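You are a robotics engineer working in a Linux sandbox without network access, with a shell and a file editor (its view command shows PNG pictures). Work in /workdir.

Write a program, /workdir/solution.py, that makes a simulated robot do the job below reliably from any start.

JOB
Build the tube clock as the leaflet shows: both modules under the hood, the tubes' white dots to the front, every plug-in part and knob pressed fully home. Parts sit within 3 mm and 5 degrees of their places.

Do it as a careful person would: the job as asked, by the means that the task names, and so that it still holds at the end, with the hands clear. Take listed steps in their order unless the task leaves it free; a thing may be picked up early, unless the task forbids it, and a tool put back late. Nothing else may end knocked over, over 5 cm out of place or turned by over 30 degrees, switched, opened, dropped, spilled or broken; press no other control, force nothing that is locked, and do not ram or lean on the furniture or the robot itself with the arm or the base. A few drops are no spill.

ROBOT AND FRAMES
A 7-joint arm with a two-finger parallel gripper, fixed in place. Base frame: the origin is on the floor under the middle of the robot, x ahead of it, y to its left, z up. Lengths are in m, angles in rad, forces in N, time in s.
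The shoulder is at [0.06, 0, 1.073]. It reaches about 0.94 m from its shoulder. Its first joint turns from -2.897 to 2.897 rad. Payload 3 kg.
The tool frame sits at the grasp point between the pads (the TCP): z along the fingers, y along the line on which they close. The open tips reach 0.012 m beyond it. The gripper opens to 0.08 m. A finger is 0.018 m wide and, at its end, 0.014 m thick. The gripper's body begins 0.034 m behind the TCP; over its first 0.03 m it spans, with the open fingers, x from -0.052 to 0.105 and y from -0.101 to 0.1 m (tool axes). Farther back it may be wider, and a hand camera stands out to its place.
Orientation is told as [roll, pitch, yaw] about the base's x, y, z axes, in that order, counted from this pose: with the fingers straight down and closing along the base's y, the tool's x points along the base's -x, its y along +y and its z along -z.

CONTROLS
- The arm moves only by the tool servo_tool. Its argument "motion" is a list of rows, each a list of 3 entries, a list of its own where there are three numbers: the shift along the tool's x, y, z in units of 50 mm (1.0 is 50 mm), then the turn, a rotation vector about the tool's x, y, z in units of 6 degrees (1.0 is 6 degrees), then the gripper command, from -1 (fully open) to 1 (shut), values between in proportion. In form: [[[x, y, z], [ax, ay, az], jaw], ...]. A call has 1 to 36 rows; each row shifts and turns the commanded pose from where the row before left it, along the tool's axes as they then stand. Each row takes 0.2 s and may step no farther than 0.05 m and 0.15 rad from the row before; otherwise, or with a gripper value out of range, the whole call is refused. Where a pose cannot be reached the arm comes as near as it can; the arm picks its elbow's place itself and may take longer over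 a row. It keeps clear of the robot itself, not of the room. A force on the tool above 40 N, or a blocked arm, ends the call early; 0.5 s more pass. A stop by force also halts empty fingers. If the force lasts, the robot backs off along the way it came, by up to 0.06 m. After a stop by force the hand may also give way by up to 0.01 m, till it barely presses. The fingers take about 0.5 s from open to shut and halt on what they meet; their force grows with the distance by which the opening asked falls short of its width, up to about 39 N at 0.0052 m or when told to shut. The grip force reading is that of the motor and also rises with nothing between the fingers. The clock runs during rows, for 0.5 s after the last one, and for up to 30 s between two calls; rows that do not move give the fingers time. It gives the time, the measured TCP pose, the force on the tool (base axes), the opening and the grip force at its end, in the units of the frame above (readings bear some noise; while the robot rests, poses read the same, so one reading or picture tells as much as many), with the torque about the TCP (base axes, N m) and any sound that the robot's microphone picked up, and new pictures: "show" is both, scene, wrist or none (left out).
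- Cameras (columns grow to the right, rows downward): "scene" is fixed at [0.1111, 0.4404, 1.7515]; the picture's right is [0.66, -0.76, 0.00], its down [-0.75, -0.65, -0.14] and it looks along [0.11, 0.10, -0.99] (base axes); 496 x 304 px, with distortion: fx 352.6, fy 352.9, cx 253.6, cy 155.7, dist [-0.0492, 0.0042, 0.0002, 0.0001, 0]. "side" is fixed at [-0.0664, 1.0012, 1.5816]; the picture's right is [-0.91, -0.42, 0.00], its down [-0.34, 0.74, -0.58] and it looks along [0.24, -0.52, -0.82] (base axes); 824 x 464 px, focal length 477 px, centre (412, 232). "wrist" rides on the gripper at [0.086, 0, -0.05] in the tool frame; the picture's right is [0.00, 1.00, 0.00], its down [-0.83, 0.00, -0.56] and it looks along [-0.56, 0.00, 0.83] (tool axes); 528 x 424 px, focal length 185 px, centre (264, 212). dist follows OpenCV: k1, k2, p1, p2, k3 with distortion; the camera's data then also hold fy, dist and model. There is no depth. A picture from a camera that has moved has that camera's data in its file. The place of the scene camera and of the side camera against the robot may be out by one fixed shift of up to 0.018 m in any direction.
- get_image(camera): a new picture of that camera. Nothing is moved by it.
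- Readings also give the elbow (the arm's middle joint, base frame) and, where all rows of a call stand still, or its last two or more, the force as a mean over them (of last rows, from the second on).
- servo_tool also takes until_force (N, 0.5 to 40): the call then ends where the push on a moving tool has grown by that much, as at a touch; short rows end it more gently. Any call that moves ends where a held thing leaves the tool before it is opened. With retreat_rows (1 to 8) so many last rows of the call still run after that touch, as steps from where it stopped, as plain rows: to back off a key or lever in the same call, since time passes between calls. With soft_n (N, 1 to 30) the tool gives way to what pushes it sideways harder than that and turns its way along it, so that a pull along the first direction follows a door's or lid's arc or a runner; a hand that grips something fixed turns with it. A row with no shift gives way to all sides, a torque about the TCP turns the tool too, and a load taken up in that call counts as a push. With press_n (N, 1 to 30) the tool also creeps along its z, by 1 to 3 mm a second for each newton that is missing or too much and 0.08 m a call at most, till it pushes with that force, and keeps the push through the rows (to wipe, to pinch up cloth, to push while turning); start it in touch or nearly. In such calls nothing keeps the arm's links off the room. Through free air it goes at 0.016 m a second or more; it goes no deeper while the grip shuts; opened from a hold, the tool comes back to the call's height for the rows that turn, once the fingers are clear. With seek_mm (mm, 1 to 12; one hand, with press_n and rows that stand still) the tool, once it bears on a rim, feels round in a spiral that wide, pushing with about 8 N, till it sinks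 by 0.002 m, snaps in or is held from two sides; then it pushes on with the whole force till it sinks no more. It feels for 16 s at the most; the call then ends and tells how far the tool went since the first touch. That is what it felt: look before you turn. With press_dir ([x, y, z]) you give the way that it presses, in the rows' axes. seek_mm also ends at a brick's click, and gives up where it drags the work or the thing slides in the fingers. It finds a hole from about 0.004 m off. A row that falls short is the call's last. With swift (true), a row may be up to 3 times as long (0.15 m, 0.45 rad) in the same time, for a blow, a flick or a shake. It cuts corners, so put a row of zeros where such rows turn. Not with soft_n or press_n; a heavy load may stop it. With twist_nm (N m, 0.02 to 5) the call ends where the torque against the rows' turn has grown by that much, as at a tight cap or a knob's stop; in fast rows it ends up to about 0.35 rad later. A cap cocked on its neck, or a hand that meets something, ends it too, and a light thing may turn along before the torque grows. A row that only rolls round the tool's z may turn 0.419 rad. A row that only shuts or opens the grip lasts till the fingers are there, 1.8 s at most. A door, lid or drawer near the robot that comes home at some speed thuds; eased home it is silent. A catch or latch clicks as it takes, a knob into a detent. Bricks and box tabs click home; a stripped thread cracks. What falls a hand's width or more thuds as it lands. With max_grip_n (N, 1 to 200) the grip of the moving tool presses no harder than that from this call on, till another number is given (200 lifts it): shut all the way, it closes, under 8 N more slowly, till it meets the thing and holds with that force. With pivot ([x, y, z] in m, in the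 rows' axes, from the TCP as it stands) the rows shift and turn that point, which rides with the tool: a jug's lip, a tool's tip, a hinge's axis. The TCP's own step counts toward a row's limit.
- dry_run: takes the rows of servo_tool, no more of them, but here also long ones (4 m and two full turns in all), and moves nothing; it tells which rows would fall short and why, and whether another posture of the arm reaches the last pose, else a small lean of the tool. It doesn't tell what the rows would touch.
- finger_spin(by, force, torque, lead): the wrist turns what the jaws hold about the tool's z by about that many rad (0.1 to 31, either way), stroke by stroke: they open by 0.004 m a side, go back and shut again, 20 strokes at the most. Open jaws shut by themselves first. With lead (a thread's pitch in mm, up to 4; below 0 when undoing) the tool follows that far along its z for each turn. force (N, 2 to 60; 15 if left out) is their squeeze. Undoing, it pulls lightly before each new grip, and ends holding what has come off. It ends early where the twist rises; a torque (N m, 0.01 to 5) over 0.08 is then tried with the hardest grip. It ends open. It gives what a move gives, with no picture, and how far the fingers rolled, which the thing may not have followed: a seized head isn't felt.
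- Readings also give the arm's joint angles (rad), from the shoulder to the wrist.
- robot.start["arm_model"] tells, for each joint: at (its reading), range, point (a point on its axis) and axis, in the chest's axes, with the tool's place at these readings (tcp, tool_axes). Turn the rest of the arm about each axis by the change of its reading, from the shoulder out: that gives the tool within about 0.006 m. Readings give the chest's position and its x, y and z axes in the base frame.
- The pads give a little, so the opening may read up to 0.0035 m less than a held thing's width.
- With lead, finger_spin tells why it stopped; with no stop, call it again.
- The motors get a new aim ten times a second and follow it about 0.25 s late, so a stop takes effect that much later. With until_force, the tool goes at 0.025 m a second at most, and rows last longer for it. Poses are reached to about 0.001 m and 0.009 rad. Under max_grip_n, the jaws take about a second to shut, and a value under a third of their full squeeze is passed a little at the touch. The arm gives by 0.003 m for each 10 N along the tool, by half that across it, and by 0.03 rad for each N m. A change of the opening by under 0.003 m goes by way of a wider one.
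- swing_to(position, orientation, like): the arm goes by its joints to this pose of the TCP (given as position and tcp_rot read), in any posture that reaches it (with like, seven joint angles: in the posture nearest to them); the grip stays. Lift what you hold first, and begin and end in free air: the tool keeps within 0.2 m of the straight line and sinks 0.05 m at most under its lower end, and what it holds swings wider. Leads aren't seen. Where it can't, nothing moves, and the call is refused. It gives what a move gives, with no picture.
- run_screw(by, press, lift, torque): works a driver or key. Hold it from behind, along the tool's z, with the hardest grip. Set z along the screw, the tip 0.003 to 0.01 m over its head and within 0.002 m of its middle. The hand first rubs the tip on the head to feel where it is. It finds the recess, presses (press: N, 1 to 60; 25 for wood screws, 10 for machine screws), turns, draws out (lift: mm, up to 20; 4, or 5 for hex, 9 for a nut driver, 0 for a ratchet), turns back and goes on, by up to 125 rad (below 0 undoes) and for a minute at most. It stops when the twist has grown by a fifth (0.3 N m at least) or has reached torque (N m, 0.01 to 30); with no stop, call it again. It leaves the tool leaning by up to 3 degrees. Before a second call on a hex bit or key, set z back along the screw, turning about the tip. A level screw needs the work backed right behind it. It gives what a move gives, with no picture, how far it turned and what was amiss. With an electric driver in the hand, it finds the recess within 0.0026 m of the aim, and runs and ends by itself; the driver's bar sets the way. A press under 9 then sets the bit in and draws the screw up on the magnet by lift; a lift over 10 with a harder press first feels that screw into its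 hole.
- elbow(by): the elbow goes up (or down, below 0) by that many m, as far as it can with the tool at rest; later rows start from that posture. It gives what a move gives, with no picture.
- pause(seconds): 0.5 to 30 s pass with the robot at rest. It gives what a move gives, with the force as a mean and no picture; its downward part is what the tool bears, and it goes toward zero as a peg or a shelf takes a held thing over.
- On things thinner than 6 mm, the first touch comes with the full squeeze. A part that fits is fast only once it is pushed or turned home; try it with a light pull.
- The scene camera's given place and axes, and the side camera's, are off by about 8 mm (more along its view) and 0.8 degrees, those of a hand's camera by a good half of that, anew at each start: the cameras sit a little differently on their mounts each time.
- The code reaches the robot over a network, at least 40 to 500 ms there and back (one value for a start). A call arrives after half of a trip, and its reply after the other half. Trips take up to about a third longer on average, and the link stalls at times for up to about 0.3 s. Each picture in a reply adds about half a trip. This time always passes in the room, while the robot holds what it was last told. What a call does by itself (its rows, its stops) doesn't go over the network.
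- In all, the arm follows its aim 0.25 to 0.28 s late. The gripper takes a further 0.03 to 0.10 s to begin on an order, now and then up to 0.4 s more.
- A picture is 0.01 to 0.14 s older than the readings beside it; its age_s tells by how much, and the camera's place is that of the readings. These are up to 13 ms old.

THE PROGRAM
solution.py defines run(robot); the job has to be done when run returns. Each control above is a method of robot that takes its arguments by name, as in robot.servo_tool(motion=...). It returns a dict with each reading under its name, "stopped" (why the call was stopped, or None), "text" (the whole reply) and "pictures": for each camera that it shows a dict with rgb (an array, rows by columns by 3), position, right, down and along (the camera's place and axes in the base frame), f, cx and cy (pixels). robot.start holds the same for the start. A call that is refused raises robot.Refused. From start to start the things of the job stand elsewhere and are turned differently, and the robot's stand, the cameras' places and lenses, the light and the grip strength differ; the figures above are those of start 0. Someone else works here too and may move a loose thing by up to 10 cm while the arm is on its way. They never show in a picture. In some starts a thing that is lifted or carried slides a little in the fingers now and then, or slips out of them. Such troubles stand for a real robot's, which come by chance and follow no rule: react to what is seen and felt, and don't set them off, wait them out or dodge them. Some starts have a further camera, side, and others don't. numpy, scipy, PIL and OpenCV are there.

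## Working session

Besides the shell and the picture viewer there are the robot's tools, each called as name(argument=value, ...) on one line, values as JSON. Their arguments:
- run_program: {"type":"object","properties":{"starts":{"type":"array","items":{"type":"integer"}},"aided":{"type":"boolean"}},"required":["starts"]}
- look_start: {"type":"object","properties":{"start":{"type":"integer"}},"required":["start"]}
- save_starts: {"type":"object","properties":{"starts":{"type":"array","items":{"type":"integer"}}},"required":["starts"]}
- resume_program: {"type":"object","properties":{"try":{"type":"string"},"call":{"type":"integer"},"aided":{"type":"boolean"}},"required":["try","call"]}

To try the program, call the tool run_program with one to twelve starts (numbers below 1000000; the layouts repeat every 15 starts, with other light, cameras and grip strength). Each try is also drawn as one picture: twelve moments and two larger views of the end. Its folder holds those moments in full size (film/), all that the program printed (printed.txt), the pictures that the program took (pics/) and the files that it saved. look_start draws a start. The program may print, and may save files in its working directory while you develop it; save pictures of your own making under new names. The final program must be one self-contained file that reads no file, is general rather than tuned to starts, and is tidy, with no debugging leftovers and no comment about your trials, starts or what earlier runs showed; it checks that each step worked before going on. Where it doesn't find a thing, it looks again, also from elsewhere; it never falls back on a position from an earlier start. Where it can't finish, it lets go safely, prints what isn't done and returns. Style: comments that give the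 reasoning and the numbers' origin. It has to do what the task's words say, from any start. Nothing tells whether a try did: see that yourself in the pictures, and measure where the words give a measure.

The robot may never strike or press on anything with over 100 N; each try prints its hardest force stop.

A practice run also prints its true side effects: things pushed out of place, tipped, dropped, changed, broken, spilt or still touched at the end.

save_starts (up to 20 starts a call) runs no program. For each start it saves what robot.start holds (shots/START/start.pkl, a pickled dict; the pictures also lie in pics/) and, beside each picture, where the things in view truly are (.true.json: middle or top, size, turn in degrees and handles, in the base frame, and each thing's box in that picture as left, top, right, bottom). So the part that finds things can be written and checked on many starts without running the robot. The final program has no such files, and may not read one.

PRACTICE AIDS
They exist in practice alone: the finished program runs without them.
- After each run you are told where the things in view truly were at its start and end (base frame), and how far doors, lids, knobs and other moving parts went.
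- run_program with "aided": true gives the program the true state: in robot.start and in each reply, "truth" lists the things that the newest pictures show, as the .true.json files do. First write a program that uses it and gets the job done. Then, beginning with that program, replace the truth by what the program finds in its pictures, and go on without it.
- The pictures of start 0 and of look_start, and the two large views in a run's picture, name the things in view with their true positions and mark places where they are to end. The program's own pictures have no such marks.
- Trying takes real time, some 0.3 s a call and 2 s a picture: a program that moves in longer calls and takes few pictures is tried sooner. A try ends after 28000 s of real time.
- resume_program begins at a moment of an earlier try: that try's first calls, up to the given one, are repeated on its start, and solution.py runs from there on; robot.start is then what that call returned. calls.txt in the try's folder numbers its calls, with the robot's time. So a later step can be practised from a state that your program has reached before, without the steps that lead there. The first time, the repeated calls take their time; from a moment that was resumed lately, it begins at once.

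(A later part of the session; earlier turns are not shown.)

run_program(starts=[120,122,123,124,125,127,129,132,133,134], aided=true)

```text
start 120: the program ran to its end; ended at 2963 s after 970 calls; force stops 0; side effects: none; picture: runs/026_start120/film.png
truly, at the start (base frame, m): clock hood middle [0.198, 0.509, 0.766], turned -45.0 degrees; blue power module middle [0.346, 0.339, 0.762], turned -45.0 degrees; purple timer module middle [0.028, 0.658, 0.762], turned -45.0 degrees; number tube middle [0.085, 0.82, 0.786], turned -45.0 degrees; number tube middle [0.134, 0.771, 0.786], turned -45.0 degrees; number tube middle [0.46, 0.445, 0.786], turned -45.0 degrees; number tube middle [0.469, 0.35, 0.761], turned 154.0 degrees; colon lamp middle [-0.07, 0.79, 0.769], turned -20.0 degrees; brass knob middle [0.017, 0.775, 0.758], turned -27.0 degrees; brass knob middle [0.444, 0.356, 0.758], turned -103.0 degrees
truly, at the end (base frame, m): clock hood middle [0.197, 0.505, 0.766], turned -45.0 degrees; blue power module middle [0.21, 0.68, 0.786], turned -45.0 degrees; purple timer module middle [0.369, 0.522, 0.786], turned -45.0 degrees; number tube middle [0.085, 0.82, 0.786], turned -45.0 degrees; number tube middle [0.134, 0.771, 0.786], turned -45.0 degrees; number tube middle [0.46, 0.445, 0.786], turned -45.0 degrees; number tube middle [0.468, 0.35, 0.761], turned 148.0 degrees; colon lamp middle [-0.07, 0.79, 0.769], turned -20.0 degrees; brass knob middle [0.017, 0.775, 0.758], turned -27.0 degrees; brass knob middle [0.444, 0.356, 0.758], turned -103.0 degrees; clock board middle [0.247, 0.559, 0.75], turned -45.0 degrees; clock base middle [0.29, 0.601, 0.783], turned -45.0 degrees
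Setback: the blue module is not in the hand.
Setback: the purple module is not in the hand.
Setback: the hood is not in the hand.
Setback: the hood has slid by 25 mm and swung by 1 degrees.
Setback: the hood has slid by 24 mm and swung by 1 degrees.
Setback: the hood has slid by 22 mm and swung by 3 degrees.
Setback: the hood does not show in the hand as it should.
Setback: the hood has slid by 24 mm and swung by 1 degrees.
Setback: the hood has slid by 25 mm and swung by 2 degrees.
Setback: the hood does not show in the hand as it should.
Setback: the hood has slid by 28 mm and swung by 1 degrees.
Setback: the hood has slid by 25 mm and swung by 1 degrees.
Setback: the hood has slid by 26 mm and swung by 1 degrees.
Setback: the hood has slid by 24 mm and swung by 1 degrees.
Setback: the hood has slid by 28 mm and swung by 1 degrees.
Setback: the hood does not show in the hand as it should.
Not done: 1 x hood, 1 x colon lamp, 4 x number tube, 2 x knob.

start 122: the simulator could not run this start; take another

start 123: the program ran to its end; ended at 3244 s after 1002 calls; force stops 0; side effects: none; picture: runs/026_start123/film.png
truly, at the start (base frame, m): clock hood middle [0.269, 0.368, 0.766], turned -45.0 degrees; blue power module middle [0.417, 0.198, 0.762], turned -45.0 degrees; purple timer module middle [0.099, 0.516, 0.762], turned -45.0 degrees; number tube middle [0.173, 0.688, 0.784], turned -168.0 degrees; number tube middle [0.206, 0.655, 0.784], turned 18.0 degrees; number tube middle [0.53, 0.304, 0.786], turned -45.0 degrees; number tube middle [0.586, 0.275, 0.784], turned 120.0 degrees; colon lamp middle [0.443, 0.482, 0.779], turned -153.0 degrees; brass knob middle [0.092, 0.615, 0.758], turned -45.0 degrees;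 brass knob middle [0.515, 0.214, 0.758], turned 47.0 degrees
truly, at the end (base frame, m): clock hood middle [0.36, 0.459, 0.788], turned -45.0 degrees; blue power module middle [0.281, 0.539, 0.786], turned -44.0 degrees; purple timer module middle [0.439, 0.38, 0.786], turned -46.0 degrees; number tube middle [0.411, 0.409, 0.831], turned -44.0 degrees; number tube middle [0.337, 0.484, 0.831], turned -44.0 degrees; number tube middle [0.309, 0.511, 0.83], turned -45.0 degrees; number tube middle [0.384, 0.436, 0.83], turned -45.0 degrees; colon lamp middle [0.36, 0.46, 0.825], turned -45.0 degrees; brass knob middle [0.462, 0.357, 0.814], turned 145.0 degrees; brass knob middle [0.259, 0.562, 0.814], turned 174.0 degrees; clock base middle [0.36, 0.46, 0.783], turned -45.0 degrees; clock board middle [0.318, 0.417, 0.75], turned -45.0 degrees; clock leaflet middle [0.606, 0.632, 0.873], turned -62.0 degrees
Setback: the blue module is not in the hand.
Setback: the blue module has slid by 7 mm and swung by 7 degrees.
Setback: the purple module is not in the hand.
Setback: the hood is not in the hand.
Setback: the colon lamp is not in the hand.
Setback: the number tube is not in the hand.
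Setback: the number tube is not in the hand.
Setback: the knob is not in the hand.
Setback: the knob is not in the hand.
Setback: a knob is not in sight.
Setback: the fingers missed the knob.
The clock is built.

start 124: the simulator could not run this start; take another

start 125: the program ran to its end; ended at 8048 s after 2240 calls; force stops 0; side effects: none; picture: runs/026_start125/film.png
truly, at the start (base frame, m): clock hood middle [0.269, 0.509, 0.766], turned -45.0 degrees; blue power module middle [0.417, 0.339, 0.762], turned -45.0 degrees; purple timer module middle [0.099, 0.658, 0.762], turned -45.0 degrees; number tube middle [0.156, 0.82, 0.786], turned -45.0 degrees; number tube middle [0.205, 0.771, 0.786], turned -45.0 degrees; number tube middle [0.53, 0.445, 0.786], turned -45.0 degrees; number tube middle [0.614, 0.439, 0.761], turned -35.0 degrees; colon lamp middle [0.03, 0.646, 0.779], turned -127.0 degrees; brass knob middle [0.092, 0.757, 0.758], turned -45.0 degrees; brass knob middle [0.479, 0.358, 0.758], turned -2.0 degrees
truly, at the end (base frame, m): clock hood middle [0.36, 0.601, 0.788], turned -45.0 degrees; blue power module middle [0.282, 0.681, 0.786], turned -45.0 degrees; purple timer module middle [0.44, 0.522, 0.786], turned -45.0 degrees; number tube middle [0.117, 0.881, 0.757], turned 102.0 degrees; number tube middle [0.4, 0.731, 0.751], turned 177.0 degrees; number tube middle [0.309, 0.652, 0.831], turned -46.0 degrees; number tube middle [0.411, 0.55, 0.83], turned -44.0 degrees; colon lamp middle [0.361, 0.601, 0.825], turned 135.0 degrees; brass knob middle [0.092, 0.757, 0.758], turned -45.0 degrees; brass knob middle [0.48, 0.358, 0.758], turned -2.0 degrees; clock leaflet middle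 [0.544, 0.773, 0.873], turned -40.0 degrees; clock base middle [0.361, 0.601, 0.783], turned -45.0 degrees; clock board middle [0.318, 0.559, 0.75], turned -45.0 degrees
ine, as far along as the tool got.
Setback: the hand met something: stopped in row 10: the force on the tool changed by as much as was asked; the commanded pose now lies on the row's line, as far along as the tool got.
Setback: the hand met something: stopped in row 10: the force on the tool changed by as much as was asked; the commanded pose now lies on the row's line, as far along as the tool got.
Setback: the hand met something: stopped in row 10: the force on the tool changed by as much as was asked; the commanded pose now lies on the row's line, as far along as the tool got.
Setback: the hand met something: stopped in row 10: the force on the tool changed by as much as was asked; the commanded pose now lies on the row's line, as far along as the tool got.
Setback: the hand met something: stopped in row 10: the force on the tool changed by as much as was asked; the commanded pose now lies on the row's line, as far along as the tool got.
Setback: the hand met something: stopped in row 10: the force on the tool changed by as much as was asked; the commanded pose now lies on the row's line, as far along as the tool got.
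Setback: the hood is not in the hand.
Setback: the colon lamp is not in the hand.
Setback: the number tube is not in the hand.
Setback: the number tube is not in the hand.
Setback: there is no way to take a number tube.
Setback: there is no way to take a number tube.
Setback: there is no way to take a number tube.
Setback: there is no way to take a number tube.
Setback: there is no way to take a number tube.
Setback: there is no way to take a number tube.
Setback: there is no way to take a number tube.
Setback: there is no way to take a number tube.
Setback: there is no way to take a number tube.
Setback: there is no way to take a number tube.
Setback: there is no way to take a number tube.
Setback: there is no way to take a number tube.
Setback: there is no way to take a number tube.
Setback: there is no way to take a number tube.
Setback: there is no way to take a number tube.
Setback: there is no way to take a number tube.
Setback: there is no way to take a number tube.
Setback: there is no way to take a number tube.
Setback: there is no way to take a number tube.
Setback: there is no way to take a number tube.
Setback: there is no way to take a number tube.
Setback: there is no way to take a number tube.
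Setback: there is no way to take a number tube.
Setback: there is no way to take a number tube.
Not done: 2 x number tube, 2 x knob.

start 127: the program ran to its end; ended at 3387 s after 1047 calls; force stops 0; side effects: none; picture: runs/026_start127/film.png
truly, at the start (base frame, m): clock hood middle [0.233, 0.332, 0.766], turned -45.0 degrees; blue power module middle [0.382, 0.163, 0.762], turned -45.0 degrees; purple timer module middle [0.064, 0.481, 0.762], turned -45.0 degrees; number tube middle [0.12, 0.643, 0.786], turned -45.0 degrees; number tube middle [0.17, 0.594, 0.786], turned -45.0 degrees; number tube middle [0.495, 0.269, 0.786], turned -45.0 degrees; number tube middle [0.544, 0.219, 0.786], turned -45.0 degrees; colon lamp middle [0.31, 0.558, 0.779], turned 6.0 degrees; brass knob middle [0.043, 0.586, 0.758], turned -14.0 degrees; brass knob middle [0.46, 0.177, 0.758], turned -45.0 degrees; clock board middle [0.283, 0.382, 0.75], turned -45.0 degrees; clock base middle [0.325, 0.424, 0.783], turned -45.0 degrees
truly, at the end (base frame, m): clock hood middle [0.324, 0.421, 0.788], turned -46.0 degrees; blue power module middle [0.246, 0.502, 0.786], turned -47.0 degrees; purple timer module middle [0.401, 0.34, 0.786], turned -46.0 degrees; number tube middle [0.347, 0.396, 0.83], turned -47.0 degrees; number tube middle [0.3, 0.446, 0.831], turned -47.0 degrees; number tube middle [0.273, 0.473, 0.83], turned -46.0 degrees; number tube middle [0.373, 0.369, 0.83], turned -47.0 degrees; colon lamp middle [0.323, 0.421, 0.825], turned -46.0 degrees; brass knob middle [0.224, 0.525, 0.814], turned -147.0 degrees; brass knob middle [0.423, 0.317, 0.814], turned 133.0 degrees; clock base middle [0.323, 0.421, 0.783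], turned -46.0 degrees; clock board middle [0.283, 0.382, 0.75], turned -45.0 degrees; clock leaflet middle [0.571, 0.577, 0.873], turned -44.0 degrees
Setback: the blue module is not in the hand.
Setback: the purple module is not in the hand.
Setback: the base has been moved.
Setback: the base has been moved.
Setback: the hood is not in the hand.
Setback: the colon lamp is not in the hand.
Setback: the hand met something: stopped in row 12: the force on the tool changed by as much as was asked; the commanded pose now lies on the row's line, as far along as the tool got.
Setback: the number tube is not in the hand.
Setback: something has been moved.
Setback: the knob is not in the hand.
Setback: the knob is not in the hand.
The clock is built.

start 129: the program ran to its end; ended at 3133 s after 1092 calls; force stops 0; side effects: none; picture: runs/026_start129/film.png
truly, at the start (base frame, m): clock hood middle [0.269, 0.438, 0.766], turned -45.0 degrees; blue power module middle [0.429, 0.304, 0.76], turned -50.0 degrees; purple timer module middle [0.119, 0.582, 0.761], turned 25.0 degrees; number tube middle [0.156, 0.75, 0.786], turned -45.0 degrees; number tube middle [0.205, 0.7, 0.786], turned -45.0 degrees; number tube middle [0.53, 0.375, 0.786], turned -45.0 degrees; number tube middle [0.58, 0.325, 0.786], turned -45.0 degrees; colon lamp middle [0.191, 0.421, 0.779], turned -153.0 degrees; brass knob middle [0.092, 0.686, 0.758], turned -45.0 degrees; brass knob middle [0.495, 0.283, 0.758], turned -45.0 degrees; clock base middle [0.361, 0.53, 0.783], turned -45.0 degrees; clock board middle [0.318, 0.488, 0.75], turned -45.0 degrees
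truly, at the end (base frame, m): clock hood middle [0.361, 0.53, 0.788], turned -45.0 degrees; blue power module middle [0.281, 0.61, 0.786], turned -45.0 degrees; purple timer module middle [0.44, 0.451, 0.786], turned -46.0 degrees; number tube middle [0.337, 0.554, 0.831], turned -46.0 degrees; number tube middle [0.385, 0.506, 0.83], turned -45.0 degrees; number tube middle [0.412, 0.479, 0.83], turned -44.0 degrees; number tube middle [0.31, 0.581, 0.831], turned -46.0 degrees; colon lamp middle [0.361, 0.53, 0.825], turned -45.0 degrees; brass knob middle [0.259, 0.632, 0.814], turned -52.0 degrees; brass knob middle [0.462, 0.428, 0.814], turned -21.0 degrees; clock base middle [0.361, 0.53, 0.783], turned -45.0 degrees; clock board middle [0.318, 0.488, 0.75], turned -45.0 degrees; clock leaflet middle [0.551, 0.703, 0.873], turned -40.0 degrees
Setback: the blue module is not in the hand.
Setback: a swing fell short: the held thing left the tool; the commanded pose is now the measured one.
Setback: the blue module has slid by 4 mm and swung by 2 degrees.
Setback: the purple module is not in the hand.
Setback: a swing fell short: the held thing left the tool; the commanded pose is now the measured one.
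Setback: the hood is not in the hand.
Setback: the colon lamp is not in the hand.
Setback: the number tube is not in the hand.
Setback: the number tube is not in the hand.
Setback: the knob is not in the hand.
Setback: the knob is not in the hand.
The clock is built.

start 132: the program ran to its end; ended at 3014 s after 1087 calls; force stops 0; side effects: none; picture: runs/026_start132/film.png
truly, at the start (base frame, m): clock hood middle [0.269, 0.368, 0.766], turned -45.0 degrees; blue power module middle [0.417, 0.198, 0.762], turned -45.0 degrees; purple timer module middle [0.103, 0.541, 0.76], turned -167.0 degrees; number tube middle [0.156, 0.679, 0.786], turned -45.0 degrees; number tube middle [0.205, 0.629, 0.786], turned -45.0 degrees; number tube middle [0.531, 0.304, 0.786], turned -45.0 degrees; number tube middle [0.558, 0.304, 0.761], turned 26.0 degrees; colon lamp middle [0.192, 0.365, 0.779], turned -89.0 degrees; brass knob middle [0.092, 0.615, 0.758], turned -45.0 degrees; brass knob middle [0.495, 0.212, 0.758], turned -45.0 degrees; clock base middle [0.361, 0.46, 0.783], turned -45.0 degrees; clock board middle [0.318, 0.417, 0.75], turned -45.0 degrees
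truly, at the end (base frame, m): clock hood middle [0.36, 0.459, 0.788], turned -45.0 degrees; blue power module middle [0.281, 0.539, 0.786], turned -45.0 degrees; purple timer module middle [0.44, 0.38, 0.786], turned -45.0 degrees; number tube middle [0.336, 0.484, 0.83], turned -45.0 degrees; number tube middle [0.384, 0.436, 0.831], turned -45.0 degrees; number tube middle [0.31, 0.511, 0.83], turned -46.0 degrees; number tube middle [0.411, 0.409, 0.83], turned -45.0 degrees; colon lamp middle [0.361, 0.46, 0.825], turned 135.0 degrees; brass knob middle [0.259, 0.561, 0.814], turned -21.0 degrees; brass knob middle [0.462, 0.358, 0.814], turned -178.0 degrees; clock base middle [0.361, 0.46, 0.783], turned -45.0 degrees; clock board middle [0.318, 0.417, 0.75], turned -45.0 degrees; clock leaflet middle [0.55, 0.667, 0.873], turned -61.0 degrees
Setback: the blue module is not in the hand.
Setback: the purple module is not in the hand.
Setback: the hood is not in the hand.
Setback: the colon lamp is not in the hand.
Setback: the number tube is not in the hand.
Setback: the number tube is not in the hand.
Setback: the number tube has slid by 26 mm and swung by 0 degrees.
Setback: the knob is not in the hand.
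Setback: the knob is not in the hand.
Setback: a swing fell short: the held thing left the tool; the commanded pose is now the measured one.
The clock is built.

start 133: the program ran to its end; ended at 2685 s after 873 calls; force stops 0; side effects: none; picture: runs/026_start133/film.png
truly, at the start (base frame, m): clock hood middle [0.339, 0.438, 0.766], turned -45.0 degrees; blue power module middle [0.494, 0.256, 0.763], turned 43.0 degrees; purple timer module middle [0.17, 0.587, 0.762], turned -45.0 degrees; number tube middle [0.284, 0.736, 0.761], turned -103.0 degrees; number tube middle [0.276, 0.7, 0.786], turned -45.0 degrees; number tube middle [0.601, 0.375, 0.786], turned -45.0 degrees; number tube middle [0.651, 0.325, 0.786], turned -45.0 degrees; colon lamp middle [0.259, 0.602, 0.779], turned 38.0 degrees; brass knob middle [0.163, 0.686, 0.758], turned -45.0 degrees; brass knob middle [0.566, 0.283, 0.758], turned -45.0 degrees; clock board middle [0.389, 0.488, 0.75], turned -45.0 degrees
truly, at the end (base frame, m): clock hood middle [0.337, 0.435, 0.766], turned -45.0 degrees; blue power module middle [0.352, 0.61, 0.786], turned -45.0 degrees; purple timer module middle [0.51, 0.451, 0.786], turned -44.0 degrees; number tube middle [0.284, 0.736, 0.761], turned -103.0 degrees; number tube middle [0.276, 0.7, 0.786], turned -45.0 degrees; number tube middle [0.601, 0.375, 0.786], turned -45.0 degrees; number tube middle [0.651, 0.325, 0.786], turned -45.0 degrees; colon lamp middle [0.259, 0.602, 0.779], turned 38.0 degrees; brass knob middle [0.163, 0.686, 0.758], turned -45.0 degrees; brass knob middle [0.566, 0.283, 0.758], turned -45.0 degrees; clock board middle [0.389, 0.488, 0.75], turned -45.0 degrees; clock base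 middle [0.431, 0.53, 0.783], turned -45.0 degrees; clock leaflet middle [0.659, 0.664, 0.873], turned -51.0 degrees
Setback: the blue module is not in the hand.
Setback: the purple module is not in the hand.
Setback: the hood is not in the hand.
Setback: the hood has slid by 23 mm and swung by 4 degrees.
Setback: the hood does not show in the hand as it should.
Setback: the hood has slid by 22 mm and swung by 3 degrees.
Setback: the hood does not show in the hand as it should.
Setback: the hood has slid by 17 mm and swung by 7 degrees.
Setback: the hood has slid by 12 mm and swung by 7 degrees.
Setback: the hood does not show in the hand as it should.
Setback: the hood has slid by 25 mm and swung by 2 degrees.
Setback: the hood has slid by 22 mm and swung by 2 degrees.
Setback: the hood has slid by 23 mm and swung by 2 degrees.
Setback: the hood has slid by 5 mm and swung by 2 degrees.
Setback: the hood has slid by 24 mm and swung by 1 degrees.
Setback: the hood has slid by 24 mm and swung by 2 degrees.
Setback: something has been moved.
Setback: the hood has slid by 25 mm and swung by 1 degrees.
Not done: 1 x hood, 1 x colon lamp, 4 x number tube, 2 x knob.

start 134: the program did not end by itself; ended at 1352 s after 546 calls; force stops 0; side effects: none; picture: runs/026_start134/film.png
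truly, at the start (base frame, m): clock hood middle [0.163, 0.403, 0.766], turned -45.0 degrees; blue power module middle [0.311, 0.233, 0.762], turned -45.0 degrees; purple timer module middle [-0.007, 0.551, 0.762], turned -45.0 degrees; number tube middle [0.05, 0.714, 0.786], turned -45.0 degrees; number tube middle [0.099, 0.665, 0.786], turned -45.0 degrees; number tube middle [0.424, 0.339, 0.786], turned -45.0 degrees; number tube middle [0.447, 0.236, 0.761], turned -32.0 degrees; colon lamp middle [0.112, 0.736, 0.779], turned 4.0 degrees; brass knob middle [-0.014, 0.651, 0.758], turned -45.0 degrees; brass knob middle [0.389, 0.247, 0.758], turned -45.0 degrees; clock board middle [0.212, 0.453, 0.75], turned -45.0 degrees; clock base middle [0.255, 0.495, 0.783], turned -45.0 degrees
truly, at the end (base frame, m): clock hood middle [0.253, 0.495, 0.788], turned -45.0 degrees; blue power module middle [0.175, 0.574, 0.786], turned -45.0 degrees; purple timer module middle [0.333, 0.416, 0.786], turned -45.0 degrees; number tube middle [0.049, 0.714, 0.786], turned -45.0 degrees; number tube middle [0.099, 0.665, 0.786], turned -45.0 degrees; number tube middle [0.424, 0.339, 0.786], turned -45.0 degrees; number tube middle [0.446, 0.236, 0.761], turned -32.0 degrees; colon lamp middle [0.344, 0.648, 0.747], turned -162.0 degrees; brass knob middle [-0.014, 0.651, 0.758], turned -45.0 degrees; brass knob middle [0.389, 0.247, 0.758], turned -45.0 degrees; clock board middle [0.212, 0.453, 0.75], turned -45.0 degrees; clock base middle [0.254, 0.495, 0.783], turned -45.0 degrees; clock leaflet middle [0.474, 0.658, 0.873], turned -53.0 degrees
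Setback: the blue module is not in the hand.
Setback: the purple module is not in the hand.
Setback: the hood is not in the hand.
Setback: the colon lamp is not in the hand.
Setback: there is no way to take a colon lamp.
Setback: there is no way to take a colon lamp.
Setback: there is no way to take a colon lamp.
```

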